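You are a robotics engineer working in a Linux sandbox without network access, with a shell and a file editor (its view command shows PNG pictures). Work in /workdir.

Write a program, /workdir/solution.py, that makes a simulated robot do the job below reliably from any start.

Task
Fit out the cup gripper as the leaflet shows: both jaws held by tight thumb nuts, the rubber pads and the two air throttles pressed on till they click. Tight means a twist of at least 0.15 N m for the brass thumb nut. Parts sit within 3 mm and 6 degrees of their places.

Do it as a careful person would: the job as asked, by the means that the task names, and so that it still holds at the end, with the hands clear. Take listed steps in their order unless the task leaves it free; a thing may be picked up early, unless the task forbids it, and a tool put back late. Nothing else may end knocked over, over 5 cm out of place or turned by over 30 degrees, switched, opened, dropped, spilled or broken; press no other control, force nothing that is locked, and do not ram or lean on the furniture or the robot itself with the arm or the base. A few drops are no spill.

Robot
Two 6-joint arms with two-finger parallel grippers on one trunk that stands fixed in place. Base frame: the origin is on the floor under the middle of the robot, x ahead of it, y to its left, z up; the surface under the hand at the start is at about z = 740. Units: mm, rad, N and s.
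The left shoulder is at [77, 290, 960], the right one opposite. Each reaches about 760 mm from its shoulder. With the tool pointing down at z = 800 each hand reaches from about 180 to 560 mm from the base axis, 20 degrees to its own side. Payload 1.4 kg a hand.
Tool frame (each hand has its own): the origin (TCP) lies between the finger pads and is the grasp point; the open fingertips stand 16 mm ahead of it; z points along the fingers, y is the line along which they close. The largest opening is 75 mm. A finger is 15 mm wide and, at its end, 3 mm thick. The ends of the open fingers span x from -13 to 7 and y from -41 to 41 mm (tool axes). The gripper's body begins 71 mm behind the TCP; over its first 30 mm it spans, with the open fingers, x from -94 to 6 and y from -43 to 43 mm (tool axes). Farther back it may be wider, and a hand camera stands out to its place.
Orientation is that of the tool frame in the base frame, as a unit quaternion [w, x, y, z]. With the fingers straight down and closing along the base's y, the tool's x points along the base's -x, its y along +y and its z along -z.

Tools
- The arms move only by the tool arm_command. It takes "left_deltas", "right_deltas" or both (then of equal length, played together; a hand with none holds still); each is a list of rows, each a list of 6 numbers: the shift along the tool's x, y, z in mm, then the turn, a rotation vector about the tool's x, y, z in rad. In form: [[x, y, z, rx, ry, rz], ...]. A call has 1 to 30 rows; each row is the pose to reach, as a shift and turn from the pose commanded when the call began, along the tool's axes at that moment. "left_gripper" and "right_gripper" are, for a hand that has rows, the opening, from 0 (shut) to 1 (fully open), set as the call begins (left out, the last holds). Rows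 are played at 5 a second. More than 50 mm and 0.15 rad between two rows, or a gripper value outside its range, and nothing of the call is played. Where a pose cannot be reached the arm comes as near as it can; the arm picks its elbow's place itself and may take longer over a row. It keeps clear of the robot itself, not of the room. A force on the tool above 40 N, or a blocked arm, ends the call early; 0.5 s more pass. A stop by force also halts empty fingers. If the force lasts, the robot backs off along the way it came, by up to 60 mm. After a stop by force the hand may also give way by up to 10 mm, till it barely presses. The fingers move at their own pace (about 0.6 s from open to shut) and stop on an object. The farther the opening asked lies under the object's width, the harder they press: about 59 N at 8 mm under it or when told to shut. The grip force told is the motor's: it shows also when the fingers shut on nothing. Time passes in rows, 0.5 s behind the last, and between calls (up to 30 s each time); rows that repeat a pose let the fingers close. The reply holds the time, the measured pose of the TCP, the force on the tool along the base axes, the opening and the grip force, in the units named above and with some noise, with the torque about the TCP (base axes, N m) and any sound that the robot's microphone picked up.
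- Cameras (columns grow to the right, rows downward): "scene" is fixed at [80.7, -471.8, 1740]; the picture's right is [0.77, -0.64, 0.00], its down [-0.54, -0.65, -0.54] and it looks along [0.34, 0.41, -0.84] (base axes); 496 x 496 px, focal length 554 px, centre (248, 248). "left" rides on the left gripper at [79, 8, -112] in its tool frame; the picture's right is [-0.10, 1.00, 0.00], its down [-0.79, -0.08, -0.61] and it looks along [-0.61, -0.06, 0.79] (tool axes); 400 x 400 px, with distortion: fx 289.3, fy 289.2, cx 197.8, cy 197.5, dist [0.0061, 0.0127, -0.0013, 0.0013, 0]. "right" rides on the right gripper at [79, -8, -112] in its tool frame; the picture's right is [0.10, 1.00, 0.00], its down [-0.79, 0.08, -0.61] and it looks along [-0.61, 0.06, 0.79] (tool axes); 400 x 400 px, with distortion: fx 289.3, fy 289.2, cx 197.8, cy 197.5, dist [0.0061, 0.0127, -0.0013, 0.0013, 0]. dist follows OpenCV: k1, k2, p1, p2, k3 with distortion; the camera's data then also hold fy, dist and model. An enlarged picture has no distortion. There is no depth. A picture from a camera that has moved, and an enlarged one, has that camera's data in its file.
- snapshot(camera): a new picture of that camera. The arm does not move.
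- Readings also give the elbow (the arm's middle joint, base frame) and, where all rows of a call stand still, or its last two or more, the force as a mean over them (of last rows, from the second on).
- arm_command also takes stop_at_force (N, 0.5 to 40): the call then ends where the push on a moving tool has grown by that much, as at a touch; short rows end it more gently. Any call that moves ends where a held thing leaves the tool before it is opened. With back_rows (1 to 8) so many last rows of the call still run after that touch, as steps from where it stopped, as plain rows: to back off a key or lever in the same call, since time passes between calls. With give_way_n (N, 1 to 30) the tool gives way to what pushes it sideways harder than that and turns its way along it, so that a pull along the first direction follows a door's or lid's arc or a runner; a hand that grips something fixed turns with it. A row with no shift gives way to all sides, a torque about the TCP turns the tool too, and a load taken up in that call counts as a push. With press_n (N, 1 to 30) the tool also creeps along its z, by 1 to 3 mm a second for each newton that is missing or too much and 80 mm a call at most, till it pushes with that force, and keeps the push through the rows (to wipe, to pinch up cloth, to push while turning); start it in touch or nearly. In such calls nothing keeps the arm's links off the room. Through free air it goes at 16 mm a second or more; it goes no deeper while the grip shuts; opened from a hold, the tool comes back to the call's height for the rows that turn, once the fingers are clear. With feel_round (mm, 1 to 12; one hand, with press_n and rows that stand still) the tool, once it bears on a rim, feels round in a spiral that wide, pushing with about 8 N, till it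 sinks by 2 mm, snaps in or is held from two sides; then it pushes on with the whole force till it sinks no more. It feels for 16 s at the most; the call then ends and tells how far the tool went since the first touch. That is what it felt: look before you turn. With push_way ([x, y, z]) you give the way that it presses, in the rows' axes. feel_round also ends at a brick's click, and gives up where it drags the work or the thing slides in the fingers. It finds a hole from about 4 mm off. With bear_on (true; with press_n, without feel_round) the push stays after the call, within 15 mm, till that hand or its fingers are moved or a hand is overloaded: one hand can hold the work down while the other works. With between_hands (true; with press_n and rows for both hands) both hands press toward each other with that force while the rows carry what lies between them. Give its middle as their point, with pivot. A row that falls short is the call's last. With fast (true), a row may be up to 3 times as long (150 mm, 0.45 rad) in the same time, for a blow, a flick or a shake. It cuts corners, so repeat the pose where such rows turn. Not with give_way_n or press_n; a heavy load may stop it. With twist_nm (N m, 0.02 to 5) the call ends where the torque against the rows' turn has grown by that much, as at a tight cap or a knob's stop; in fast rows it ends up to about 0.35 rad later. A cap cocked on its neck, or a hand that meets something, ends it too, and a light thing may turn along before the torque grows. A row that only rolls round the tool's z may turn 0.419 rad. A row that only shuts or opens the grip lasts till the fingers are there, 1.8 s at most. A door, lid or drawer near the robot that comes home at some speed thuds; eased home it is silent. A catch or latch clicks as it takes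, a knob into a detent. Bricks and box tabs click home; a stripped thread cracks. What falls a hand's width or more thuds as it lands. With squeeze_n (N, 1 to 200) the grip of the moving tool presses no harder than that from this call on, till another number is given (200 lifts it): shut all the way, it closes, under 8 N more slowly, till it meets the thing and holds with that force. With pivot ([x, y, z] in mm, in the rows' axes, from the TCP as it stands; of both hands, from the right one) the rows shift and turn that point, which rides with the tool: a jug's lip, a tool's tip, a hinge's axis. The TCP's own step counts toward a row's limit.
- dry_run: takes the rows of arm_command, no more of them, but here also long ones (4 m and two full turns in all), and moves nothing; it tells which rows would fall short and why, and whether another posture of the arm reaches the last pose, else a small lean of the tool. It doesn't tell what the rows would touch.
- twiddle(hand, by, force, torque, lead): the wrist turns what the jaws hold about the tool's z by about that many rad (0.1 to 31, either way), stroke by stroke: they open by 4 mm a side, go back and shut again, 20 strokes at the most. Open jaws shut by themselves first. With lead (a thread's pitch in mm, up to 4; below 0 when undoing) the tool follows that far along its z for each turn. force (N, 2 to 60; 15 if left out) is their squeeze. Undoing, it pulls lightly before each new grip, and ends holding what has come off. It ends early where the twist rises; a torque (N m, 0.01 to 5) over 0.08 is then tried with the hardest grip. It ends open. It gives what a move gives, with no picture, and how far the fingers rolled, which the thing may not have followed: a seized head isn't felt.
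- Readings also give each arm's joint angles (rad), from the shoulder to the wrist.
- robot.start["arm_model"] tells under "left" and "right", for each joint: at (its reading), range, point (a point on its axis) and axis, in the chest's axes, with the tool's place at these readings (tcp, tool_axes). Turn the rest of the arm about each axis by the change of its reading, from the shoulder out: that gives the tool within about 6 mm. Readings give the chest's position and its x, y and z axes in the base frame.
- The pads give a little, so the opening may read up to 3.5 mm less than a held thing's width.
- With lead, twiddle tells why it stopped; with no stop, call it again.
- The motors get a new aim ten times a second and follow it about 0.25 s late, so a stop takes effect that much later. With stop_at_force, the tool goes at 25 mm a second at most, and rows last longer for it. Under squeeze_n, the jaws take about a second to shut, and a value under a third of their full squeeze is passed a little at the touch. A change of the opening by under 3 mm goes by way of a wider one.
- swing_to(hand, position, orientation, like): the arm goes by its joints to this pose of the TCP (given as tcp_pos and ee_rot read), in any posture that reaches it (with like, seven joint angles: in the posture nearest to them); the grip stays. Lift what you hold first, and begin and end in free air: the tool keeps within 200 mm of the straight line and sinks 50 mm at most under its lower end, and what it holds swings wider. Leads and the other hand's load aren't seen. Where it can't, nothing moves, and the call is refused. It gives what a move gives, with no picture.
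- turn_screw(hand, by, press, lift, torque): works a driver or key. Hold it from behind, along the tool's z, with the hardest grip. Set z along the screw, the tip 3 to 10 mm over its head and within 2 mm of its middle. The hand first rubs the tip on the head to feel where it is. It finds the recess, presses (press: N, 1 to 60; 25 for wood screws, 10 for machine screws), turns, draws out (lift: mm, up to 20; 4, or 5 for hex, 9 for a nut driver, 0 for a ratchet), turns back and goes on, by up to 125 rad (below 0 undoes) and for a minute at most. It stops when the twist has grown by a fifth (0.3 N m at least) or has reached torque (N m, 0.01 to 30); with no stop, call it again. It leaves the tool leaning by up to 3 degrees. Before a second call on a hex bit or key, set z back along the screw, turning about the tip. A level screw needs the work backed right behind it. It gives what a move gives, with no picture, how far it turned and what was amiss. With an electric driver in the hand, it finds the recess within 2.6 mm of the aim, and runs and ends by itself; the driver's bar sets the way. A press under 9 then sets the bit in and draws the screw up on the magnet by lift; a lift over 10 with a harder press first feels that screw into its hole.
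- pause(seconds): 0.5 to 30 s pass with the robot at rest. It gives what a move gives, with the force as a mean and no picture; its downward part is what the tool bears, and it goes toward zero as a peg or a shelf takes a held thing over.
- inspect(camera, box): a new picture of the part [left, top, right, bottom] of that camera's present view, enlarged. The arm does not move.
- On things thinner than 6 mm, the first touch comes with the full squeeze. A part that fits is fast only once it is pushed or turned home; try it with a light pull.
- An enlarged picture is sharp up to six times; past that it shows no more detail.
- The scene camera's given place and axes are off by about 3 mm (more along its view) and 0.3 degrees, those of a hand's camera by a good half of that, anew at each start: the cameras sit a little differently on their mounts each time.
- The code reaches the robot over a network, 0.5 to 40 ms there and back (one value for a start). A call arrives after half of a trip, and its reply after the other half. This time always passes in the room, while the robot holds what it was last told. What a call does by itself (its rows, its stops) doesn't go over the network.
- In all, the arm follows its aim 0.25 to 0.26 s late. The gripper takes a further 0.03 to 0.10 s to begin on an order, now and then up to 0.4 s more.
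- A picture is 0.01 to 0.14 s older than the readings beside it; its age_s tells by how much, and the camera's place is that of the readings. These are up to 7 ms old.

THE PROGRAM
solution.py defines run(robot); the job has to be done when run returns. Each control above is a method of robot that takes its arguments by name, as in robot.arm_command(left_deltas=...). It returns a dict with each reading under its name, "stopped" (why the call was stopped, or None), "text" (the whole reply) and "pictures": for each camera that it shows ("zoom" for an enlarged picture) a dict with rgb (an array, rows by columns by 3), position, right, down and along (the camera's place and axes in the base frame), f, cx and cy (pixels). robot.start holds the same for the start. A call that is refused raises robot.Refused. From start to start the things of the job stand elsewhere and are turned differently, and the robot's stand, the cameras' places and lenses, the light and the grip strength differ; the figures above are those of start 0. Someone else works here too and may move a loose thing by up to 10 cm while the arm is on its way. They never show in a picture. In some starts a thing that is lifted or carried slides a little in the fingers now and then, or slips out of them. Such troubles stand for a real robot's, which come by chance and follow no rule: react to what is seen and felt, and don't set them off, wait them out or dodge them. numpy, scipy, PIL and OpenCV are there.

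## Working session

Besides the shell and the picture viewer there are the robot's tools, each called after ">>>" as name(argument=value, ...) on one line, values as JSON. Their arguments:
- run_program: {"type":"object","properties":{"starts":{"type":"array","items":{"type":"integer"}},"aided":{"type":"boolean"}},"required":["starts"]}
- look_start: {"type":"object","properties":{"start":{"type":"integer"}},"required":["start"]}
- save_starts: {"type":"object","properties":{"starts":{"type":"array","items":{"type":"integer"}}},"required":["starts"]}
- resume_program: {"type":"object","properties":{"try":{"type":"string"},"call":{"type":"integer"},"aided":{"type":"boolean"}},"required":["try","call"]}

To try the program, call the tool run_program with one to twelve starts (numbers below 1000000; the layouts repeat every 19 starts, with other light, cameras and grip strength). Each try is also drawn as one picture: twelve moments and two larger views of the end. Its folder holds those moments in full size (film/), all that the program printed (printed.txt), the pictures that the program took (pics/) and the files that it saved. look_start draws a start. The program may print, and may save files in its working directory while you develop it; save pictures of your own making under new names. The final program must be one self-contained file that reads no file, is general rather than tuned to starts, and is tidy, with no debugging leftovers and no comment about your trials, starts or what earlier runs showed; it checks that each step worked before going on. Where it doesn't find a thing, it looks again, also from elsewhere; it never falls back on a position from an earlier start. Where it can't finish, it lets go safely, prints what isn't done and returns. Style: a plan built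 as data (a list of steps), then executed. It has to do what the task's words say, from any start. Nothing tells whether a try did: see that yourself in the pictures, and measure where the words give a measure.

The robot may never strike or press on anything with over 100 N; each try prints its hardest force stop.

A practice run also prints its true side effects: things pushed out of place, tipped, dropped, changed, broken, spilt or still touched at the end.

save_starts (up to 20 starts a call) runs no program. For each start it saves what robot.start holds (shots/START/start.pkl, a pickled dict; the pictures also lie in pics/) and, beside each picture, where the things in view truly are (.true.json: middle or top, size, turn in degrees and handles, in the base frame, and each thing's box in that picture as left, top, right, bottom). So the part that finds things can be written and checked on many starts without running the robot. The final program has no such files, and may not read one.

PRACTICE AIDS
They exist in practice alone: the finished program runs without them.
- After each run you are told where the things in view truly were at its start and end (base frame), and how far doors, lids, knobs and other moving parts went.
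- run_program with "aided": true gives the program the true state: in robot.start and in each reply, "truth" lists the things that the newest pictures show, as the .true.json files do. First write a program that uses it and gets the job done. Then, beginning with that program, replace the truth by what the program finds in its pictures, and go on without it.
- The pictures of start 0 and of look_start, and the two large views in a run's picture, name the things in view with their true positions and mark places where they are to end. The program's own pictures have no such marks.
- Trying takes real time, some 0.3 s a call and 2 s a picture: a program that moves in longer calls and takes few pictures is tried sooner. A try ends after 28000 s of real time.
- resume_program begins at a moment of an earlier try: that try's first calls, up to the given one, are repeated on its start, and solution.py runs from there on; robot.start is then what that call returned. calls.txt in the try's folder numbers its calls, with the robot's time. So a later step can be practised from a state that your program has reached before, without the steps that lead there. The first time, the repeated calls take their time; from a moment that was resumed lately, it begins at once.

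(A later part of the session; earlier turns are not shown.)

```bash
cd /workdir && cat src/a_geometry.py src/b_models.py
```

```text
"""Fits out the cup gripper: two jaws, two thumb nuts, four rubber pads, two air throttles.

Everything is found with the hand cameras, by matching the outlines of solid models to the
pictures. The fixture doubles as the target on which the arms' joint readings are corrected.
The job is the list PLAN at the end of this file; each step is checked before the next begins.
Poses are 4 x 4 matrices; units are mm, rad and N.
"""
import itertools
from collections import Counter, namedtuple

import cv2
import numpy as np
from numpy.linalg import inv, norm
from scipy.ndimage import gaussian_filter1d
from scipy.optimize import least_squares
from scipy.spatial import ConvexHull
from scipy.spatial.transform import Rotation

TABLE = 740.0
X, Y, Z = range(3)
UP = np.array([0.0, 0.0, 1.0])


class Setback(Exception):
    """An action did not go as planned; the step may be tried again."""


# ---------------------------------------------------------------- poses

def unit(v):
    return v / (norm(v, axis=-1, keepdims=True) + 1e-12)


def dot(a, b):
    return (a * b).sum(-1)


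def shift(x=0.0, y=0.0, z=0.0):
    offset = np.stack(np.broadcast_arrays(x, y, z), -1)
    pose = np.tile(np.eye(4), offset.shape[:-1] + (1, 1))
    pose[..., :3, 3] = offset
    return pose


def turn(axis, angle):
    pose = np.tile(np.eye(4), np.shape(angle) + (1, 1))
    i, j = (axis + 1) % 3, (axis + 2) % 3
    pose[..., i, i] = pose[..., j, j] = np.cos(angle)
    pose[..., j, i], pose[..., i, j] = np.sin(angle), -np.sin(angle)
    return pose


def make_pose(position, rotation):
    pose = shift(*position)
    pose[:3, :3] = rotation.as_matrix()
    return pose


def from_row(row):
    """The pose of a shift and a rotation vector."""
    return make_pose(row[:3], Rotation.from_rotvec(row[3:]))


def to_row(pose):
    return np.concatenate([pose[..., :3, 3], Rotation.from_matrix(pose[..., :3, :3]).as_rotvec()], -1)


def apply(pose, points):
    return np.asarray(points, float) @ pose[:3, :3].T + pose[:3, 3]


def heading(pose):
    return np.arctan2(pose[1, 0], pose[0, 0])


def lean(pose):
    """The angle between a pose's z axis and the upright."""
    return np.arccos(np.clip(pose[2, 2], -1, 1))


# ---------------------------------------------------------------- solids

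def silhouette(points, tangent, face, other_face, bevel, eye):
    """Outline points of rounded edges, their outward normals, and which of them show as outline."""
    sight = unit(points - eye)
    normal = unit(np.cross(tangent, sight))
    normal *= np.sign(dot(normal, face + other_face))[:, None]
    return points + bevel * normal, normal, dot(face, sight) * dot(other_face, sight) < 0


class Prism:
    """A convex solid between two polygons. Without a colour it only hides and blocks.

    `marks` tells how many outline points the edges get: of the top, the sides and the foot.
    """

    def __init__(self, top, foot, colour=None, marks=(8, 4, 8), bevel=0.0):
        top, foot = np.array(top, float), np.array(foot, float)
        self.colour, self.bevel, self.corners = colour, bevel, np.vstack([top, foot])
        self.planes = np.unique(ConvexHull(self.corners).equations.round(6), axis=0)
        face = unit(np.cross(np.roll(top, -1, 0) - top, foot - top))
        face *= np.sign(dot(top - self.corners.mean(0), face))[:, None]
        before, up = np.roll(face, 1, 0), np.tile(UP, (len(top), 1))
        inward = -bevel * (face + before) / (1 + dot(face, before))[:, None]
        top, foot = top + inward - bevel * up, foot + inward + bevel * up
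        counts = np.concatenate([np.broadcast_to(m, len(top)) for m in marks])
        edge = np.repeat(np.arange(len(counts)), counts)
        along = np.concatenate([(np.arange(n) + 0.5) / max(n, 1) for n in counts])
        start = np.vstack([top, foot, foot])[edge]
        end = np.vstack([np.roll(top, -1, 0), top, np.roll(foot, -1, 0)])[edge]
        self.edges = (start + (end - start) * along[:, None], unit(end - start),
                      np.vstack([face] * 3)[edge], np.vstack([up, before, -up])[edge])

    def outline(self, eye):
        return silhouette(*self.edges, self.bevel, eye)

    def hides(self, eye, points, slack):
        rate = (points - eye) @ self.planes[:, :3].T + 1e-9
        cut = -(self.planes[:, :3] @ eye + self.planes[:, 3] + slack) / rate
        return np.where(rate < 0, cut, 0).max(1).clip(0) < np.where(rate > 0, cut, 1).min(1).clip(None, 1)

    def distance(self, points):
        return (points @ self.planes[:, :3].T + self.planes[:, 3]).max(1)


def slab(polygon, z0, z1, *args, **kwargs):
    return Prism([(*p, z1) for p in polygon], [(*p, z0) for p in polygon], *args, **kwargs)


def box(x0, x1, y0, y1, *args, **kwargs):
    return slab([(x0, y0), (x1, y0), (x1, y1), (x0, y1)], *args, **kwargs)


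class Drum:
    """An upright cylinder. `shows` names its outlines: top, sides, foot, or the whole ring."""

    def __init__(self, x, y, radius, z0, z1, colour=None, shows='top sides', marks=16, bevel=0.0):
        self.axis, self.radius, self.z0, self.z1 = np.array([x, y], float), radius, z0, z1
        self.colour, self.shows, self.bevel = colour, shows, bevel
        angle = (np.arange(marks) + 0.5) * 2 * np.pi / marks
        self.spokes = np.c_[np.cos(angle), np.sin(angle), np.zeros(marks)]
        self.corners = np.vstack([(x, y, z) + radius * self.spokes[::marks // 8] for z in (z0, z1)])

    def outline(self, eye):
        ring, tangent = (self.radius - self.bevel) * self.spokes, np.cross(UP, self.spokes)
        low, high = np.r_[self.axis, self.z0 + self.bevel], np.r_[self.axis, self.z1 - self.bevel]
        found = []
        if 'ring' in self.shows:
            found.append(silhouette(high + ring, tangent, self.spokes, self.spokes, 0, eye)[:2]
                         + (np.ones(len(ring), bool),))
        if 'top' in self.shows:
            found.append(silhouette(high + ring, tangent, self.spokes, UP, self.bevel, eye))
        if 'foot' in self.shows:
            found.append(silhouette(low + ring, tangent, self.spokes, -UP, self.bevel, eye))
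        if 'sides' in self.shows:
            dx, dy = eye[:2] - self.axis
            count = len(ring) // 4
            line = low + (high - low) * ((np.arange(count) + 0.5) / count)[:, None]
            for side in (1, -1):
                angle = np.arctan2(dy, dx) + side * np.arccos(min(1, self.radius / np.hypot(dx, dy)))
                normal = np.tile([np.cos(angle), np.sin(angle), 0], (count, 1))
                found.append((line + self.radius * normal, normal, np.full(count, np.hypot(dx, dy) > self.radius)))
        return [np.concatenate(column) for column in zip(*found)]

    def hides(self, eye, points, slack):
        if self.z1 - self.z0 <= 2 * slack:
            return np.zeros(len(points), bool)
        ray, start = points - eye + 1e-9, eye[:2] - self.axis
        a, b = dot(ray[:, :2], ray[:, :2]), ray[:, :2] @ start
        root = np.sqrt(np.maximum(b * b - a * (start @ start - (self.radius - slack) ** 2), 0))
        cuts = np.sort([(z - eye[2]) / ray[:, 2] for z in (self.z0 + slack, self.z1 - slack)], 0)
        return np.maximum((-b - root) / a, cuts[0]).clip(0) < np.minimum((root - b) / a, cuts[1]).clip(None, 1)

    def distance(self, points):
        return np.maximum(norm(points[:, :2] - self.axis, axis=1) - self.radius,
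                          np.maximum(points[:, 2] - self.z1, self.z0 - points[:, 2]))


class Thing:
    """Solids at a pose in the room."""

    def __init__(self, solids, pose, kind=None):
        self.solids, self.pose, self.kind = solids, pose, kind
        self.corners = np.vstack([solid.corners for solid in solids])
        self.middle = (self.corners.min(0) + self.corners.max(0)) / 2
        self.radius = norm(self.corners - self.middle, axis=1).max()

    @property
    def centre(self):
        return apply(self.pose, self.middle)

    @property
    def points(self):
        return apply(self.pose, self.corners)

    def outline(self, eye):
        """Outline points that show against the rest of the thing, their normals and colours."""
        eye = apply(inv(self.pose), eye)
        found = []
        for index, solid in enumerate(self.solids):
            if solid.colour:
                points, normals, shows = solid.outline(eye)
                found.append((points[shows], normals[shows], np.full(shows.sum(), index)))
        points, normals, owner = (np.concatenate(column) for column in zip(*found))
        colours = np.array([solid.colour or '' for solid in self.solids])[owner]
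        beyond, free = 2 * (points + 0.8 * normals) - eye, np.ones(len(points), bool)
        for index, solid in enumerate(self.solids):
            alike = (colours == solid.colour) & (colours != 'any')
            free &= ~solid.hides(eye, np.where(alike[:, None], beyond, points), 0.6) | (owner == index)
        return apply(self.pose, points[free]), normals[free] @ self.pose[:3, :3].T, colours[free]

    def hides(self, eye, points, slack=0.0):
        hidden = norm(np.cross(unit(points - eye), self.centre - eye), axis=1) < self.radius - slack
        if hidden.any():
            back = inv(self.pose)
            eye, points = apply(back, eye), apply(back, points[hidden])
            hidden[hidden] = np.any([solid.hides(eye, points, slack) for solid in self.solids], 0)
        return hidden

    def distance(self, points, enough=40.0):
        """How far points (in an array of any shape) are from the thing, told up to `enough`."""
        result = np.full(points.shape[:-1], enough)
        low, high = self.points.min(0) - enough, self.points.max(0) + enough
        near = ((points > low) & (points < high)).all(-1)
        if near.any():
            local = apply(inv(self.pose), points[near])
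            result[near] = np.min([solid.distance(local) for solid in self.solids], 0).clip(None, enough)
        return result


# ---------------------------------------------------------------- the kit

# The fixture's frame: the middle of its plate, on the table, x toward the air ports.
SLIDER_Y, SLIDER_TOP, BODY_TOP = 33.0, 65.9, 58.1
STUD_X, STUD_TOP = 25.7, 87.1
PORT_X, PORT_SEAT, PORT_TOP = 77.7, 62.0, 72.7
# A jaw's frame: the foot of its stud hole, x toward its root.
JAW_HEIGHT, PIN_TOP = 13.8, 30.4
PINS = ((-63.85, 9.7), (-115.1, 6.3))


def fixture_solids():
    solids = [box(-106.9, 106.9, -84.7, 84.7, 0, 7.75, 'blue', (20, 0, 20), 1.0),
              box(-80.1, -64.5, -61.7, 61.7, 7.75, SLIDER_TOP, 'any', (12, 4, 0), 1.0),
              box(-2.45, 95.7, -60.1, 60.1, 7.75, BODY_TOP, 'any', (15, 4, 0), 3.0),
              box(-2.55, -2.45, -34.5, 34.5, 36.1, 51.7, 'dark', (12, 4, 12))]
    for y, colour in ((SLIDER_Y, 'blue'), (-SLIDER_Y, 'red')):
        solids += [box(0.7, 39.5, y - 14.8, y + 14.8, BODY_TOP, SLIDER_TOP, 'dark', bevel=0.6),
                   Drum(STUD_X, y, 2.87, SLIDER_TOP, STUD_TOP, 'any', bevel=1.2),
                   Drum(STUD_X - 17.1, y, 2.7, SLIDER_TOP, 72.8, 'any', 'sides', 8, 1.2),
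                   Drum(PORT_X, y, 14.8, BODY_TOP + 0.1, BODY_TOP + 0.1, colour, 'ring', 32),
                   Drum(PORT_X, y, 8.0, BODY_TOP, PORT_SEAT),
                   Drum(PORT_X, y, 3.74, PORT_SEAT, PORT_TOP, 'any', bevel=1.0)]
    return solids


def jaw_solids(side):
    """A jaw whose arc bulges toward +y (side 1) or -y (side -1)."""
    def piece(polygon, rim, upright):
        return slab(np.multiply(polygon, (1, side)), 0, JAW_HEIGHT, 'dark', (rim, upright, rim), 0.3)

    def arc(radius, angle):
        return -86.85 + radius * np.sin(angle), -33.0 + radius * np.cos(angle)

    solids = [piece([(-24, -11.9), (12, -11.9), (12, 11.9), (-24, 11.9), (-24, -5.75)],
                    (10, 8, 10, 0, 2), (4, 4, 4, 0, 0)),
              piece([(-50, -5.75), (-24, -5.75), (-24, 11.9), (-52, 11.9)], (8, 0, 8, 0), 0)]
    angles = np.linspace(-0.902, 0.902, 13)
    for a, b in zip(angles, angles[1:]):
        tip = 4 * (a == angles[0])
        solids.append(piece([arc(40.4, a), arc(40.4, b), arc(56.55, b), arc(56.55, a)],
                            (2, 0, 2, tip), (tip, 0, 0, tip)))
    solids += [Drum(x, side * y, 4.05, JAW_HEIGHT, PIN_TOP, 'any', bevel=2.25) for x, y in PINS]
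    return solids + [Drum(x, 0, radius, JAW_HEIGHT, JAW_HEIGHT, 'any', 'ring')
                     for x, radius in ((0, 3.45), (-17.1, 3.0))]


def throttle_solids(colour):
    return [Drum(0, 0, 8.8, 0, 11, colour, 'sides foot', 48),
            Drum(0, 0, 8.8, 10, 19.15, colour, 'top sides', 40, 0.4),
            Drum(0, 0, 7.0, 19.15, 26.05, 'any', bevel=0.8),
            Drum(0, 0, 2.5, 26.05, 29.8),
            Drum(0, 0, 5.0, 29.8, 35.1, 'any', marks=24, bevel=0.8)]


NUT_SOLIDS = [Drum(0, 0, 8.0, 0, 3.36, 'brass', 'foot', 48),
              Drum(0, 0, 10.93, 4.5, 13, 'brass', 'sides', 72),
              Drum(0, 0, 10.6, 3.36, 4.5, 'brass', 'foot', 48),
              Drum(0, 0, 10.6, 13, 14, 'any', 'ring', 56),
              Drum(0, 0, 3.3, 14, 14, 'any', 'ring', 24)]
PAD_SOLIDS = [Drum(0, 0, 9.89, 0, 14, 'orange', 'sides foot', 48, 0.4),
              Drum(0, 0, 9.89, 10, 25.7, 'orange', 'top sides', 48, 2.4)]

# A part is gripped across `width` at `grip_x`, with the fingertips `grip_z` above its foot.
# Its foot meets its pin at `entry` above its seat, and a light push takes it below `rest`.
Kind = namedtuple('Kind', 'name colour solids round width grip_x grip_z entry rest')
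LEFT_JAW = Kind('left jaw', 'dark', jaw_solids(1), False, 23.8, -11, 3.5, STUD_TOP - SLIDER_TOP, 1.8)
RIGHT_JAW = LEFT_JAW._replace(name='right jaw', solids=jaw_solids(-1))
NUT = Kind('thumb nut', 'brass', NUT_SOLIDS, True, 21.4, 0, 3.5, STUD_TOP - SLIDER_TOP - JAW_HEIGHT, 6.8)
PAD = Kind('rubber pad', 'orange', PAD_SOLIDS, True, 19.8, 0, 7.0, PIN_TOP - JAW_HEIGHT, 5.0)
BLUE_THROTTLE = Kind('blue throttle', 'blue', throttle_solids('blue'), True, 17.6, 0, 9.5, PORT_TOP - PORT_SEAT, 5.0)
RED_THROTTLE = BLUE_THROTTLE._replace(name='red throttle', colour='red', solids=throttle_solids('red'))
KINDS = (LEFT_JAW, RIGHT_JAW, NUT, PAD, BLUE_THROTTLE, RED_THROTTLE)

# Sections of a finger in the tool frame: z, x of its back, y of its inner and outer faces.
FINGER = np.array([(13.2, -6.0, -0.2, 2.5), (0.2, -18.1, 0.1, 4.8), (-13.8, -30.6, 0.85, 7.3),
                   (-32.8, -47.3, 1.9, 15.1), (-53, -95, 2.0, 24), (-71, -95, 2.0, 24)])
FINGER_FRONT = 6.6


def hand_solids(opening):
    solids = [box(-94, 9, -62, 62, -100, -64)]
    for side in (1, -1):
        sections = [[(x, side * (opening / 2 + y), z) for x, y in
                     ((back, inner), (FINGER_FRONT, inner), (FINGER_FRONT, outer), (back, outer))]
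                    for z, back, inner, outer in FINGER]
        solids += [Prism(sections[i], sections[i + 1], 'dark' if i < 3 else None, (4 * (i == 0), 10, 0))
                   for i in range(len(FINGER) - 1)]
    return solids


def hand_points(opening):
    """Points on the fingers, the gripper's body, the camera and its rod."""
    points = list(itertools.product((-94, -44, 7), (-45, -15, 15, 45), (-70,)))
    cube = list(itertools.product((-12, 0, 12), (-20, -7, 7, 20), (-12, 12)))
    points += [*apply(shift(87, 0, -123) @ turn(Y, -0.66), cube), *((x, 0, -118) for x in (30, 45, 60))]
    for z in np.linspace(-53, 13, 9):
        back, outer = (np.interp(z, FINGER[::-1, 0], FINGER[::-1, column]) for column in (1, 3))
        across = [side * (opening / 2 + y) for side in (1, -1) for y in (0, outer)]
        points += itertools.product(np.linspace(back, FINGER_FRONT, 3), across, (z,))
    return np.array(points)
```

```bash
cd /workdir && cat src/c_vision.py
```

```text
# ---------------------------------------------------------------- seeing

class View:
    """A picture and the pose of the camera that took it."""

    def __init__(self, picture, pose):
        self.image = cv2.GaussianBlur(np.asarray(picture['rgb'], np.float32), (0, 0), 0.7)
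        self.size, self.focal = len(self.image), picture['f']
        self.middle = np.array([picture['cx'], picture['cy']]) - 0.5
        self.place(pose)

    def place(self, pose):
        self.axes, self.eye = pose[:3, :3], pose[:3, 3]

    def local(self, points):
        return (points - self.eye) @ self.axes

    def pixels(self, points):
        local = self.local(points)
        return self.middle + self.focal * local[..., :2] / np.maximum(local[..., 2:], 1)

    def rays(self, pixels):
        return unit(np.insert((pixels - self.middle) / self.focal, 2, 1, axis=-1) @ self.axes.T)

    def on_level(self, pixels, z):
        """Where the rays through pixels meet the height z."""
        rays = self.rays(pixels)
        return self.eye + rays * (z - self.eye[2]) / np.minimum(rays[..., 2:], -1e-3)

    def shows(self, points, screens, border=3):
        pixels = self.pixels(points)
        shown = ((pixels > border) & (pixels < self.size - 1 - border)).all(1) & (self.local(points)[:, 2] > 20)
        for screen in screens:
            shown[shown] = ~screen.hides(self.eye, points[shown], 0.3)
        return shown

    def sample(self, pixels):
        pixels = pixels.astype(np.float32)
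        return cv2.remap(self.image, pixels[..., 0], pixels[..., 1], cv2.INTER_LINEAR,
                         borderMode=cv2.BORDER_REPLICATE)

    def blobs(self, screens):
        """Yields the colour and the pixels of each patch that stands out from the table."""
        coarse = np.mgrid[2:self.size:4, 2:self.size:4].T
        ground = self.on_level(coarse, TABLE)
        free = self.shows(ground.reshape(-1, 3), screens, 0).reshape(coarse.shape[:2])
        level = np.log(self.image + 12)
        table = level[2::4, 2::4][free & on_bench(ground)]
        if not len(table):
            return
        free = cv2.resize(cv2.erode(free.astype(np.uint8), np.ones((3, 3))), (self.size, self.size)) > 0
        red, green, blue = np.moveaxis(level - np.median(table, 0), -1, 0)
        warm, yellow = red - green, green - blue
        masks = {'orange': (warm > 0.5) & (yellow > 0.25), 'red': (warm > 0.4) & (yellow < 0.25),
                 'brass': (warm < 0.5) & (yellow > 0.35) & (yellow > 1.6 * warm), 'blue': yellow + warm < -0.55,
                 'dark': (green < -0.9) & (np.abs(warm) < 0.25) & (np.abs(yellow) < 0.25)}
        for colour, mask in masks.items():
            mask = cv2.morphologyEx((mask & free).astype(np.uint8), cv2.MORPH_OPEN, np.ones((2, 2)))
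            count, labels = cv2.connectedComponents(cv2.dilate(mask, np.ones((5, 5))))
            for label in range(1, count):
                yield colour, np.argwhere((labels == label) & (mask > 0))[:, ::-1] - 0.5


def on_bench(points):
    """Whether points lie over the part of the table that the arms can work on."""
    return (points[..., X] > 190) & (np.hypot(points[..., X] - 60, np.abs(points[..., Y]) - 300) < 790)


def tint(rgb, colour):
    """A measure that is higher on things of that colour than beside them."""
    red, green, blue = np.moveaxis(rgb, -1, 0)
    total = red + green + blue + 30
    if colour == 'dark':
        return -np.log(total) / 1.2
    if colour == 'blue':
        return np.clip((blue - red) / total / 0.25, 0, 1)
    if colour == 'brass':
        return np.clip(((green - blue) / total - 0.07) / 0.12, 0, 1)
    return np.clip(((red - green) / total - 0.1) / 0.2, 0, 1)


def find_edges(view, things, screens, reach):
    """Seeks the picture's edge within `reach` pixels of each outline point of the things.

    Returns the points, their normals in the picture, the edges' places along them, and weights.
    """
    found = []
    for thing in things:
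        outline = thing.outline(view.eye)
        shown = view.shows(outline[0], [other for other in (*things, *screens) if other is not thing])
        found.append([column[shown] for column in outline])
    points, normals, colours = (np.concatenate(column) for column in zip(*found))
    pixels, normals = view.pixels(points), unit((normals @ view.axes)[:, :2])
    if not len(points):
        return points, normals, np.zeros(0), np.zeros(0)
    steps = np.arange(-int(reach) - 3, int(reach) + 3.1, 0.5)
    lines = pixels[:, None] + steps[:, None] * normals[:, None]
    aside = (normals[:, ::-1] * (1, -1))[:, None]
    profile = sum(view.sample(lines + k * aside) for k in (-1, 0, 1)) / 3
    slope, steps = norm(profile[:, 6:-2] - profile[:, 2:-6], axis=2), steps[4:-4]
    weight = np.minimum(slope / 40, 1)
    for colour in set(colours) - {'any'}:
        rows = colours == colour
        level, dark = tint(profile[rows], colour), tint(profile[rows], 'dark')
        shaded = np.clip(2 - profile[rows][:, :-8].sum(2) / 35, 0, 1)      # deep shade has no colour to tell
        drop = np.maximum(level[:, :-8] - level[:, 8:], shaded * (dark[:, :-8] - dark[:, 8:]))
        weight[rows] = np.clip(drop / 0.4, 0, 1) * np.minimum(slope[rows] / 15, 1)
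    score, rows = weight * np.sqrt(slope), np.arange(len(points))
    score[:, 1:-1] *= (slope[:, 1:-1] >= slope[:, :-2]) & (slope[:, 1:-1] > slope[:, 2:])
    # Edges are preferred near the one slide of the whole outline that most of them agree on.
    slides = np.mgrid[-1:1:21j, -1:1:21j].reshape(2, -1)
    slides = slides[:, norm(slides, axis=0) <= 1]
    columns = np.searchsorted(steps, reach * normals @ slides - 0.25).clip(0, len(steps) - 1)
    votes = gaussian_filter1d(score, 1 + reach / 4)[rows[:, None], columns].sum(0)
    agreed = reach * normals @ slides[:, np.argmax(votes * (1 - 0.25 * dot(slides.T, slides.T)))]
    best = (score * np.exp(-((steps - agreed[:, None]) / max(2, reach / 2)) ** 2))[:, 1:-1].argmax(1) + 1
    a, b, c = (slope[rows, best + k] for k in (-1, 0, 1))
    offset = steps[best] + 0.5 * np.clip(0.5 * (a - c) / np.minimum(a - 2 * b + c, -1e-6), -1, 1)
    return points, normals, dot(pixels, normals) + offset, weight[rows, best] * (score[rows, best] > 0)


Match = namedtuple('Match', 'motion quality count surprise')


def match(views, things, screens, spread, reach, frame=None, motion=np.eye(4)):
    """Finds the rigid motion that lays the things' outlines on the edges in the views.

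    `spread` is how far the things may be off (three shifts and three turns in `frame`, or about
    the first thing's middle) and `reach` how far from the outlines edges are sought at first.
    The quality of the match is the share of the outline that has an edge under it in the end,
    its surprise the motion measured in spreads.
    """
    frame = things[0].pose @ shift(*things[0].middle) if frame is None else frame
    stiffness = 1 / np.square(spread)
    scales = [view.focal / norm(frame[:3, 3] - view.eye) for view in views]
    row, hits = to_row(inv(frame) @ motion @ frame), []
    finest = 0.6 if things[0].solids is NUT_SOLIDS else 0.3          # a knurl's outline is wavy
    for span in np.geomspace(reach, finest, 2 + int(2.2 * np.log(reach / finest))):
        moved = [Thing(thing.solids, motion @ thing.pose) for thing in things]
        spans = [max(2.0, span * scale) for scale in scales]
        edges = [find_edges(view, moved, screens, s) for view, s in zip(views, spans)]
        undo = inv(motion)
        for tolerance in (4, 2, 1, 1):
            matrix, pull, hits = np.diag(stiffness), -stiffness * row, []
            for view, s, (points, normals, places, weights) in zip(views, spans, edges):
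                points = apply(motion @ undo, points)
                local, miss = view.local(points), (places - dot(view.pixels(points), normals)) / (0.35 * s)
                rate = np.c_[normals, -dot(normals, local[:, :2]) / local[:, 2]] @ view.axes.T @ frame[:3, :3]
                rate *= view.focal / local[:, 2:] / (0.35 * s)
                rate = np.c_[rate, np.cross(apply(inv(frame), points) - row[:3], rate)]
                trust = weights / (1 + (miss / tolerance) ** 2) ** 2
                matrix, pull = matrix + rate.T @ (rate * trust[:, None]), pull + rate.T @ (trust * miss)
                hits += list((np.abs(miss) < 1.7) & (weights > 0.15))
            row = row + np.linalg.solve(matrix, pull)
            motion = frame @ from_row(row) @ inv(frame)
    sketch(views, things, screens, motion, hits, row)  #DBG
    return Match(motion, sum(hits) / max(len(hits), 20), len(hits), np.abs(row / spread).max())


def search(views, things, screens, spread, reach, frame=None):
    """Matches things and, while the outcome is doubtful, starts again from there and from round about."""
    best = match(views, things, screens, spread, reach, frame)
    around = [shift(*step * reach * axis) for axis in views[0].axes.T[:2] for step in (1.6, -1.6)]
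    for start in (None, *around, None):
        if best.quality < (0.8 if start is None else 0.6):
            found = match(views, things, screens, spread, reach, frame, best.motion if start is None else start)
            best = found if found.quality > best.quality + 0.02 else best
    return best


def best_match(views, options, screens, spread, reach, quality=0.55, least=30, insist=False):
    """Matches each option, moving it accordingly, and returns the best if that is good enough."""
    best = None
    for option in options:
        found = (search if insist else match)(views, [option], screens, spread, reach)
        option.pose = found.motion @ option.pose
        if found.quality > quality and found.count >= least and found.surprise < 5:
            best, quality = option, found.quality
        if insist and quality > 0.82:
            break
    return best


STANDING = (5, 5, 3, 0.015, 0.015, 0.1)     # how far a part on the table may be from where it seems to be


def guesses(kind, view, pixels):
    """Yields the poses in which a part of that kind could have made a patch."""
    middle = Thing(kind.solids, np.eye(4)).middle
    ground = view.on_level(pixels, TABLE + (middle[Z] if kind is PAD else 8))
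    centre = ground.mean(0)
    area = on_bench(centre) * len(pixels) * (view.local(centre)[Z] / view.focal) ** 2
    if kind.round and 70 < area < 1200:
        yield shift(centre[X], centre[Y], TABLE)
    if not kind.round and 1200 < area < 9000:
        way = np.linalg.svd(ground - centre, full_matrices=False)[2][0]
        low, high = np.percentile((ground - centre) @ way, (0.5, 99.5))
        ends = [(low + high) / 2] if high - low > 132 else [low + 73, high - 73]
        yaw = np.arctan2(way[Y], way[X]) + 0.1 * np.sign(middle[Y])       # the arc skews the patch's long axis
        for along, flip in itertools.product(ends, (0, np.pi)):
            if 80 < high - low < 185:
                x, y, _ = centre + along * way
                yield shift(x, y, TABLE) @ turn(Z, yaw + flip) @ shift(*-middle[:2])
```

```bash
cd /workdir && cat src/d_arm.py src/e_bench.py
```

```text
# ---------------------------------------------------------------- an arm

DOWN = turn(Y, np.pi)
PINCH = shift(0.5, 0, 9.5)                  # the middle of the fingertips' faces, in the tool frame
UPPER_ARM, FOREARM, FOREARM_BEND = 264.0, np.hypot(245, 60), np.arctan2(60, 245)
LINKS = (shift(20), shift(z=UPPER_ARM) @ turn(Y, -np.pi / 2), shift(245, 0, 60), shift(74), np.eye(4),
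         shift(166.3, 0, -44) @ turn(Y, np.pi / 2))
JOINT_AXES = (Z, Y, Y, Y, Z, X)
LOWEST = np.array([-1.9, -1.4, 0.50, -1.50, -1.50, -2.03])
HIGHEST = np.array([1.9, 1.95, 2.85, 1.50, 1.50, 2.03])
RESERVE = np.array([0.3, 0.2, 0.12, 0.05, 0.08, 0.08])      # plans keep this far from the joints' ends
STIFFNESS = np.array([80e3, 80e3, 80e3, 10e3, 10e3, 10e3])  # N mm per rad
SHAKE = np.array([0.004, 0.012, -0.012, 0.012, 0.005, 0.005])
FADING = np.outer([1, -0.83, 0.67, -0.54, 0.42, -0.33, 0.25, -0.17, 0], SHAKE)
CRUISE = TABLE + 150                        # the fingertips travel at this height or above it
FULL_OPENING = 75.0


def stance(x, y, z, yaw, tilt):
    """The hand with its fingertips at a point, leaning by `tilt` so that it points along `yaw`."""
    return shift(x, y, z) @ turn(Z, yaw) @ turn(Y, -tilt) @ DOWN @ inv(PINCH)


class Arm:
    """One arm with its gripper and camera. Poses given to it and by it are true ones."""

    def __init__(self, robot, side):
        self.robot, self.side, self.reply = robot, side, robot.start
        self.sign = 1 if side == 'left' else -1
        self.base = np.round(robot.start['chest position']) + (60, 300 * self.sign, 0)
        self.aim = self.reading             # what the robot was last told, in terms of its readings
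        self.adrift = True                  # whether the robot's own aim may differ from that
        self.offsets = np.zeros(6)          # true joint angles less their readings
        self.skew = np.eye(4)               # the error that is left near the present work
        self.opening = FULL_OPENING
        self.clicked = False                # whether the part last handled was heard to click on
        self.held = None                    # the part in the hand, with its pose in the tool frame
        picture = robot.start['pictures'][side]
        axes = Rotation.from_matrix(np.transpose([picture[key] for key in ('right', 'down', 'along')]))
        self.mount = inv(self.reading) @ make_pose(picture['position'], axes)
        self.mount_known = False
        self.lens = picture

    def read(self, name):
        return np.array(self.reply[f'{self.side}_{name}'])

    @property
    def reading(self):
        return make_pose(self.read('tcp_pos'), Rotation.from_quat(np.roll(self.read('ee_rot'), -1)))

    @property
    def pose(self):
        return self.true(self.reading)

    @property
    def hand(self):
        return Thing(hand_solids(max(self.read('width'), self.held.kind.width + 1 if self.held else 0)), self.pose)

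    @property
    def load(self):
        """The part in the hand, with its pose in the room."""
        return Thing(self.held.solids, self.pose @ self.held.pose, self.held.kind)

    def listen(self, reply):
        sounds = str(reply.get('heard', ''))
        if sounds: note('HEARD', sounds)  #DBG
        if 'snap' in sounds or 'pop' in sounds:
            self.clicked = sounds.rfind('snap') > sounds.rfind('pop')

    # kinematics

    def frames(self, angles):
        """The frame of each joint, and last that of the tool."""
        frames = [shift(*self.base)]
        for axis, angle, link in zip(JOINT_AXES, np.moveaxis(angles, -1, 0), LINKS):
            frames.append(frames[-1] @ turn(axis, angle) @ link)
        return frames

    def solve(self, pose):
        """Joint angles for poses. Beyond the arm's reach the elbow's angle is out of its range."""
        wrist = shift(*-self.base) @ pose @ inv(LINKS[-1])
        swing = np.arctan2(wrist[..., Y, 3], wrist[..., X, 3])
        wrist = turn(Z, -swing) @ wrist
        pitch = np.arctan2(-wrist[..., Z, X], wrist[..., X, X])
        out, high = wrist[..., X, 3] - 20 - 74 * np.cos(pitch), wrist[..., Z, 3] + 74 * np.sin(pitch)
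        cosine = (out ** 2 + high ** 2 - UPPER_ARM ** 2 - FOREARM ** 2) / (2 * UPPER_ARM * FOREARM)
        bend = np.arccos(np.clip(cosine, -1, np.cos(LOWEST[2] - FOREARM_BEND)))
        shoulder = np.arctan2(out, high) - np.arctan2(FOREARM * np.sin(bend), UPPER_ARM + FOREARM * np.cos(bend))
        elbow = bend + FOREARM_BEND
        return np.stack([swing, shoulder, elbow - (cosine - np.cos(bend)), pitch - shoulder - elbow + np.pi / 2,
                         np.arcsin(np.clip(wrist[..., Y, X], -1, 1)),
                         np.arctan2(-wrist[..., Y, Z], wrist[..., Y, Y])], -1)

    def true(self, reading):
        return self.skew @ self.frames(self.solve(reading) + self.offsets)[-1]

    def angles(self, pose):
        """The joint readings at which the hand truly is at a pose."""
        return self.solve(inv(self.skew) @ pose) - self.offsets

    def room(self, pose):
        """How far each joint is from the end of what plans may use of it."""
        angles = self.angles(pose)
        return np.minimum(angles - LOWEST, HIGHEST - angles) - RESERVE

    def strain(self, pose):
        """How awkward poses are for the arm; 100 and more where it does not get there."""
        room, angles = self.room(pose), self.angles(pose)
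        short = -room.min(-1)
        cost = np.exp(-room.clip(0) / 0.15) @ (1, 1, 4, 1, 1, 1) + 0.3 * (angles[..., 4:] ** 2).sum(-1)
        return cost + np.where(short > 0, 100 + 100 * short, 0)

    def raised(self, pose, height):
        """A pose lifted, and drawn toward the shoulder as far as the arm's length asks."""
        inward = unit((self.base - pose[:3, 3])[:2])
        poses = shift(*np.outer(inward, np.arange(0, 150, 3)), height) @ pose
        return poses[np.argmax(self.room(poses)[:, 2] > -0.03)]

    def pressing(self, pose, force):
        """The joint aims at which the soft arm, held at a pose, presses with a force."""
        angles = self.angles(pose)
        frames = self.frames(angles)
        tip = (frames[-1] @ PINCH)[:3, 3]
        levers = [np.cross(frame[:3, axis], tip - frame[:3, 3]) for frame, axis in zip(frames, JOINT_AXES)]
        return angles + np.dot(levers, force) / STIFFNESS

    def route(self, poses):
        """Joint angles, closely spaced, along arcs about the shoulder from the aim through poses."""
        marks = []
        for pose in (self.true(self.aim), *poses):
            x, y, z = (pose @ PINCH)[:3, 3] - self.base
            swing = np.arctan2(y, x)
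            attitude = Rotation.from_matrix((turn(Z, -swing) @ pose @ DOWN)[:3, :3])
            marks.append([swing, np.hypot(x, y), z, *attitude.as_euler('ZYX')])
        dense = np.vstack([np.linspace(a, b, 60) for a, b in zip(marks, marks[1:])])
        dense = gaussian_filter1d(np.pad(dense, ((20, 20), (0, 0)), 'edge'), 5, 0, mode='nearest')
        swing, out, z, yaw, pitch, bank = dense.T
        return self.angles(shift(*self.base) @ turn(Z, swing) @ shift(out, 0, z) @ turn(Z, yaw)
                           @ turn(Y, pitch) @ turn(X, bank) @ DOWN @ inv(PINCH)).clip(LOWEST, HIGHEST)

    def lengths(self, angles):
        """The steps between joint aims, in rows."""
        poses = self.frames(angles)[-1]
        steps = to_row(inv(poses[:-1]) @ poses[1:])
        return np.maximum(norm(steps[:, :3], axis=1) / 42, norm(steps[:, 3:], axis=1) / 0.135)

    def paced(self, angles, pace):
        """Picks rows from a dense route so that the arm starts and stops gently."""
        effort = np.maximum(self.lengths(angles), np.abs(np.diff(angles[:, :4], axis=0)).max(1) / 0.12) / pace
        done = np.r_[0, np.cumsum(effort + 1e-9)]
        count = int(np.ceil(done[-1] + min(2.0, 1.5 * done[-1])))
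        speed = np.minimum(np.minimum(np.arange(count), np.arange(count)[::-1]) + 0.5, 2)
        marks = done[-1] * np.cumsum(speed) / speed.sum()
        return np.column_stack([np.interp(marks, done, column) for column in angles.T])

    # motion

    def play(self, angles, **options):
        """Sends rows of joint aims to the robot, split where they would be too long."""
        angles = np.vstack([self.solve(self.aim), angles]).clip(LOWEST, HIGHEST)
        pieces = 1 + self.lengths(angles) // (3 if options.get('fast') else 1.05)
        poses = self.frames(np.vstack([np.linspace(a, b, int(count) + 1)[1:]
                                       for a, b, count in zip(angles, angles[1:], pieces)]))[-1]
        for first in range(0, len(poses), 30):
            chunk = poses[first:first + 30]
            self.reply = self.robot.arm_command(**options, **{
                f'{self.side}_deltas': to_row(inv(self.aim) @ chunk).tolist(),
                f'{self.side}_gripper': self.opening / FULL_OPENING})
            self.aim = chunk[-1]
            self.listen(self.reply)
            trouble = self.reply['stopped'] or next((key for key in self.reply if 'out of reach' in key), None)
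            if trouble:
                note('trouble', trouble, self.reply.get(trouble), self.read('force'), self.read('joint angles'))  #DBG
                self.aim, self.adrift = self.reading, True
                raise Setback(trouble)

    def move(self, *poses, pace=1.0, settle=False, wait=False, **options):
        """Moves through poses. To settle, it ends with a fading shake that frees sticking joints."""
        angles = self.paced(self.route(poses), pace)
        self.play(np.vstack([angles, angles[-1] + FADING[:len(FADING) * settle], *[angles[-1]] * wait]), **options)

    def aloft(self, pose):
        return self.raised(pose, max(0.0, CRUISE - (pose @ PINCH)[Z, 3]))

    def travel(self, pose, **options):
        """Moves to a pose by way of the free air above the work."""
        if self.adrift:
            self.move(self.aloft(self.pose))
            turned = np.roll(Rotation.from_matrix(self.aim[:3, :3]).as_quat(), 1)
            self.reply = self.robot.swing_to(hand=self.side, position=self.aim[:3, 3].tolist(),
                                             orientation=turned.tolist(), like=self.read('joint angles').tolist())
            self.adrift = False
        self.skew = np.eye(4)
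        self.move(self.aloft(self.true(self.aim)), self.aloft(pose), pose, **options)

    def grip(self, opening):
        self.opening = opening
        self.rest()

    def rest(self):
        self.play([self.solve(self.aim)])

    def park(self):
        aside = stance(290, 440 * self.sign, TABLE + 210, 0.55 * self.sign, 0.1)
        if norm((self.pose - aside)[:3, 3]) > 30:
            self.travel(aside)

    # camera

    def look(self, points=None, margin=0.0):
        """Takes a picture; with points, one that is enlarged to hold them and a margin round them."""
        lens = View(self.lens, self.pose @ self.mount)
        half, middle = lens.size / 2, np.full(2, lens.size / 2)
        if points is not None:
            pixels = lens.pixels(points).clip(0, lens.size)
            extra = margin * lens.focal / norm(points.mean(0) - lens.eye)
            half = np.clip(np.ptp(pixels, axis=0).max() / 2 + extra, lens.size / 12, half)
            middle = np.clip((pixels.min(0) + pixels.max(0)) / 2, half, lens.size - half)
        reply = self.robot.inspect(camera=self.side, box=np.r_[middle - half, middle + half].tolist())
        self.listen(reply)
        return View(reply['pictures']['zoom'], self.pose @ self.mount)

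    def find_fingers(self):
        """Learns how the camera sits on the hand from how the fingers show in its picture."""
        if self.mount_known:
            return
        found = match([self.look()], [self.hand], [], (3, 3, 3, 0.004, 0.004, 0.004), 6)
        note('fingers', self.side, found.quality, to_row(inv(self.pose) @ found.motion @ self.pose))  #DBG
        if found.quality > 0.6:
            self.mount = inv(self.pose) @ inv(found.motion) @ self.pose @ self.mount
            self.mount_known = True


# ---------------------------------------------------------------- knowing where things are

SIGHT = np.array([-0.39, 0, 0.92])          # in the tool frame: where the fingers leave the camera's view free
FIXTURE_VIEWS = ((400, 0.45, 0.0), (290, 0.25, 0.45), (330, 0.6, -0.45),      # distance, tilt, yaw
                 (340, 0.3, 0.0), (370, 0.55, 0.4), (300, 0.3, -0.3))
FIXTURE_SEARCH = ((590, 30), (590, 160), (590, -130), (470, 0), (700, 0))
LOOKOUTS = ((330, 90), (560, 300), (400, 400), (520, 480), (680, 280), (470, 170), (270, 260), (680, 130))


class Bench:
    """Both arms, and what is known of the things on the table."""

    def __init__(self, robot):
        self.arms = [Arm(robot, 'left'), Arm(robot, 'right')]
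        self.fixture = None
        self.fitted = {}                    # the parts on the fixture, by the names of their steps
        self.fast = []                      # those of them that can no longer shift
        self.loose = []
        self.sightings = []                 # arm, joint readings, and its hand's pose in the fixture's frame

    @property
    def built(self):
        return [self.fixture, *self.fitted.values()] if self.fixture else []

    def use(self, arm):
        """Gets the other arm out of the way."""
        self.arms[arm is self.arms[0]].park()

    def look_from_above(self, arm, point, wish):
        """Aims the camera at a point from about the wished distance, tilt and yaw."""
        self.use(arm)
        choices = np.array(list(itertools.product(np.arange(250, 560, 25), np.arange(-0.2, 0.85, 0.1),
                                                  np.arange(-0.9, 1, 0.15))))
        distance, tilt, yaw = choices.T
        yaw = yaw + np.arctan2(point[Y] - arm.base[Y], point[X] - arm.base[X])
        target = arm.mount[:3, 3] + distance[:, None] * SIGHT
        poses = shift(*point) @ turn(Z, yaw) @ turn(Y, -tilt) @ DOWN @ shift(*-target.T)
        cost = arm.strain(poses) + (((choices - wish) / (60, 0.25, 0.3)) ** 2).sum(1)
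        cost += 100 * ((poses @ PINCH)[:, Z, 3] < CRUISE)
        arm.opening = FULL_OPENING
        arm.travel(poses[cost.argmin()], wait=True)

    def look_over(self, point, distance=300):
        """Aims the nearer arm's camera at a point of the table; returns that arm."""
        arm = self.arms[int(point[Y] < 0)]
        self.look_from_above(arm, (*point[:2], TABLE), (distance, 0.2, 0))
        return arm

    def survey(self, kinds):
        """Finds the fixture, corrects both arms' readings on it, and finds a part of each kind listed."""
        for (x, y), arm in itertools.product(FIXTURE_SEARCH, self.arms[::-1]):
            if self.fixture is None:
                self.look_from_above(arm, (x, y, TABLE + 30), FIXTURE_VIEWS[0])
                self.fixture = self.spot_fixture(arm)
        if self.fixture is None:
            raise Setback('the cup gripper was not found')
        for arm in self.arms[::-1]:
            wishes = list(FIXTURE_VIEWS)
            while sum(sighting[0] is arm for sighting in self.sightings) < 3:
                if not wishes:
                    raise Setback(f'the {arm.side} camera does not make out the cup gripper')
                self.look_from_above(arm, self.fixture.centre, wishes.pop(0))
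                if seen := self.spot_fixture(arm):
                    self.sightings.append((arm, arm.solve(arm.reading), inv(seen.pose) @ arm.pose))
                    self.calibrate()
            self.scan(arm)
            for x, y in LOOKOUTS[:3]:
                self.scan(self.look_over((x, y * arm.sign), 400))
        for (x, y), sign in itertools.product(LOOKOUTS[3:], (1, -1)):
            if Counter(kind.name for kind in kinds) - Counter(part.kind.name for part in self.loose):
                self.scan(self.look_over((x, y * sign), 400))

    def spot_fixture(self, arm):
        """Finds the fixture in a picture, starting from what may be its blue or its red port mark."""
        arm.find_fingers()
        view, hand, solids = arm.look(), arm.hand, fixture_solids()
        marks = [(view.on_level(pixels, TABLE + BODY_TOP).mean(0), SLIDER_Y if colour == 'blue' else -SLIDER_Y)
                 for colour, pixels in view.blobs([hand]) if colour in ('red', 'blue') and 55 < len(pixels) < 900]
        poses = [self.fixture.pose] if self.fixture else []
        poses += [shift(*mark) @ turn(Z, yaw) @ shift(-PORT_X, -y, -BODY_TOP)
                  for yaw in (0, 0.4, -0.4) for mark, y in marks if on_bench(mark)]
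        options = [Thing(solids, pose) for pose in poses]
        return best_match([view], options, [hand], (20, 20, 20, 0.06, 0.06, 0.15), 16, 0.78, 200, insist=True)

    def calibrate(self):
        """Fits the joints' offsets and the fixture's place to all sightings so far."""
        def misses(values):
            self.arms[0].offsets, self.arms[1].offsets = values[:6], values[6:12]
            self.fixture.pose = shift(*values[12:14], TABLE) @ turn(Z, values[14])
            errors = [to_row(inv(arm.frames(angles + arm.offsets)[-1]) @ self.fixture.pose @ hand)
                      for arm, angles, hand in self.sightings]
            return np.r_[np.ravel(errors / np.repeat([0.8, 0.003], 3)), values[:12] / 0.025]

        first = np.r_[np.zeros(12), self.fixture.pose[:2, 3], heading(self.fixture.pose)]
        misses(least_squares(misses, first, loss='soft_l1', f_scale=2, x_scale='jac').x)
        note('calib', self.arms[0].offsets * 1e3, self.arms[1].offsets * 1e3, to_row(self.fixture.pose), np.abs(misses(np.r_[self.arms[0].offsets, self.arms[1].offsets, self.fixture.pose[:2, 3], heading(self.fixture.pose)])[:-12].reshape(-1, 6)).max(0))  #DBG

    def scan(self, arm):
        """Brings the list of loose parts up to date for what the camera shows."""
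        view, screens = arm.look(), [arm.hand, *self.built]
        confirmed, fresh = [], []
        for colour, pixels in view.blobs(screens):
            ground = view.on_level(pixels, TABLE + 8)
            known = [part for part in self.loose + fresh if part.kind.colour == colour
                     and np.median(part.distance(ground)) < 12]
            options = [Thing(kind.solids, pose, kind) for kind in KINDS if kind.colour == colour
                       for pose in guesses(kind, view, pixels)]
            confirmed += known
            if not known and best_match([view], options, screens, STANDING, 8, quality=0.45):
                if part := best_match([arm.look(ground, 15)], options, screens, STANDING, 5, 0.6, insist=True):
                    fresh.append(part)
                    note('found', part.kind.name, part.centre, heading(part.pose)); obs(arm, part)  #DBG
        for part in self.loose:  #DBG
            if not (part in confirmed or not view.shows(part.points, screens, 15).all()): note('gone', part.kind.name, part.centre)  #DBG
        self.loose = fresh + [part for part in self.loose
                              if part in confirmed or not view.shows(part.points, screens, 15).all()]

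    def locate(self, arm, part, margin, quality):
        """Measures a loose part anew; False if it is no longer there."""
        screens = [arm.hand, *self.built, *(other for other in self.loose if other is not part)]
        seen = best_match([arm.look(part.points, margin)], [Thing(part.solids, part.pose)], screens,
                          STANDING, 7, quality, insist=True)
        part.pose = (seen or part).pose
        return seen is not None

    def find(self, kind):
        """Returns a loose part of that kind that has just been seen where it was seen before."""
        lookouts = [(x, y * sign) for x, y in LOOKOUTS for sign in (1, -1)]
        for _ in range(len(lookouts) + 6):
            known = [part for part in self.loose if part.kind is kind]
            if known:
                part = min(known, key=lambda part: norm(part.centre - self.fixture.centre))
                arm = self.look_over(part.centre)
                if not self.locate(arm, part, 20, 0.6):
                    self.loose.remove(part)
                self.scan(arm)
                if part in self.loose:
                    return part
            elif lookouts:
                self.scan(self.look_over(lookouts.pop(0), 400))
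        raise Setback(f'no {kind.name} was found')


# ---------------------------------------------------------------- choosing grips

# One carry: the hand's pose in the part's frame, and the part's poses at both ends.
Leg = namedtuple('Leg', 'cost arm grip start end final')
TILTS = np.r_[-0.1:0.65:0.1, 0.66:1.01:0.0425]
SPINS = np.arange(-np.pi, np.pi, np.pi / 18)
RELAY_SPOTS = list(itertools.product(range(290, 471, 45), range(-200, 201, 50)))
RELAY_COST = 3.0
PLAY = 18.0                                 # how much wider than a part the fingers open


def grips(kind):
    """The poses of the hand in a part's frame in which it can hold that part."""
    heights = kind.grip_z + 6.5 * (np.cos(TILTS) + np.abs(np.sin(TILTS)))
    return np.vstack([stance(kind.grip_x, 0, heights, yaw, TILTS) for yaw in ((0,) if kind.round else (0, np.pi))])


def crowding(poses, opening, things):
    """How near the hand comes to things in each pose; 100 and more where it would touch."""
    local = hand_points(opening)
    points = local @ poses[:, :3, :3].transpose(0, 2, 1) + poses[:, None, :3, 3]
    need = np.clip(0.04 * (8 - local[:, Z]), 0, 6)
    cost = np.zeros(len(poses))
    for distance in (points[..., Z] - TABLE + 3, *(thing.distance(points) for thing in things)):
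        slack = (distance - need).min(1)
        cost += np.where(slack < 0, 100 - slack, 4 * np.exp(-np.abs(slack) / 5))
    return cost


def handling(arm, kind, poses, things):
    """For each of a part's poses and each grip: the cost, and the part's pose as best spun for it."""
    spun = poses[:, None] @ turn(Z, SPINS if kind.round else np.zeros(1))
    hands = spun[:, :, None] @ grips(kind)
    cost = arm.strain(hands) + 20 * (1 + hands[..., Z, Z]) ** 2
    within = cost < 100
    cost[within] += crowding(hands[within], kind.width + PLAY, things)
    return cost.min(1), np.take_along_axis(spun, cost.argmin(1)[..., None, None], 1)


def swing_range(arm, kind, seat, grip, things):
    """The widest run of spins in which an arm can hold a round part on its seat with that grip."""
    hands = seat @ turn(Z, SPINS) @ grip
    free = (arm.strain(hands) + crowding(hands, kind.width + PLAY, things) < 100) & (arm.room(hands)[:, 2] > 0.1)
    runs = [SPINS[list(run)] for ok, run in itertools.groupby(range(len(free)), free.__getitem__) if ok]
    return max(runs, key=len, default=SPINS[:1])


def free_spots(part, things):
    """Poses on the table between the arms in which a part stands clear of other things."""
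    spots = np.array([shift(x, y, TABLE) @ turn(Z, yaw) @ shift(*-part.middle[:2])
                      for x, y in RELAY_SPOTS for yaw in ((0,) if part.kind.round else SPINS[::3])])
    corners = np.array([apply(spot, part.corners) for spot in spots])
    return spots[np.all([thing.distance(corners).min(1) > 25 for thing in things], 0)]


def plan_hold(bench, kind, pose, things):
    """The best hold on a part that stays where it is."""
    legs = []
    for arm in bench.arms:
        (costs,), (spun,) = handling(arm, kind, pose[None], things)
        best = costs.argmin()
        legs.append(Leg(costs[best], arm, grips(kind)[best], spun[best], spun[best], True))
    leg = min(legs, key=lambda leg: leg.cost)
    if leg.cost >= 100:
        raise Setback(f'no hand gets at the {kind.name}')
    return leg


def plan_leg(bench, part, seat):
    """The next carry toward a seat: straight there, or to a spot on the table for a new grip."""
    kind, things = part.kind, bench.built + [other for other in bench.loose if other is not part]
    picks = {arm: handling(arm, kind, part.pose[None], things) for arm in bench.arms}
    places = {arm: handling(arm, kind, seat[None], things) for arm in bench.arms}
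    for arm, (index, grip) in itertools.product(bench.arms, enumerate(grips(kind)) if kind is NUT else ()):
        spins = swing_range(arm, kind, seat, grip, things)
        places[arm][0][0, index] += 3 / (np.ptp(spins) + 0.01)
        places[arm][1][0, index] = seat @ turn(Z, spins[-1])

    def best(arm, cost, ends, final):
        total = picks[arm][0] + cost
        end, grip = np.unravel_index(total.argmin(), total.shape)
        return Leg(total.min(), arm, grips(kind)[grip], picks[arm][1][0, grip], ends[end, grip], final)

    legs = [best(arm, *places[arm], True) for arm in bench.arms]
    ideal = sum(min(cost.min() for cost, _ in table.values()) for table in (picks, places))
    if min(leg.cost for leg in legs) > ideal + RELAY_COST:
        spots = free_spots(part, things)
        stops = {arm: handling(arm, kind, spots, things) for arm in bench.arms}
        onward = np.min([(stops[arm][0] + places[arm][0]).min(1) for arm in bench.arms], 0)
        onward = RELAY_COST + np.minimum(onward, 40 + onward / 20)
        legs += [best(arm, stops[arm][0] + onward[:, None], stops[arm][1], False) for arm in bench.arms]
    leg = min(legs, key=lambda leg: leg.cost)
    note('leg', kind.name, np.array([l.cost for l in legs]), leg.arm.side, 'tilt', np.arccos(-leg.grip[2, 2]), 'from', leg.start[:3, 3], heading(leg.start), 'to', leg.end[:3, 3], heading(leg.end), leg.final)  #DBG
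    if leg.cost >= 100:
        raise Setback(f'no hand gets at the {kind.name}')
    return leg


# How a nut is turned: the hand's pose in its frame, and its spins at the start and end of a stroke.
Stroke = namedtuple('Stroke', 'arm seat grip start end')


def plan_stroke(bench, seat):
    """The longest stroke that a hand can give a nut without leaning too far."""
    options = []
    for arm, (tilt, grip) in itertools.product(bench.arms, zip(TILTS[:-2], grips(NUT))):
        spins = swing_range(arm, NUT, seat, grip, bench.built)
        options.append((np.ptp(spins) - 2 * max(tilt, 0.65), Stroke(arm, seat, grip, spins[-1], spins[0])))
    stroke = max(options, key=lambda option: option[0])[1]
    if stroke.start - stroke.end < 0.3:
        raise Setback('no hand can turn the thumb nut')
    return stroke
```

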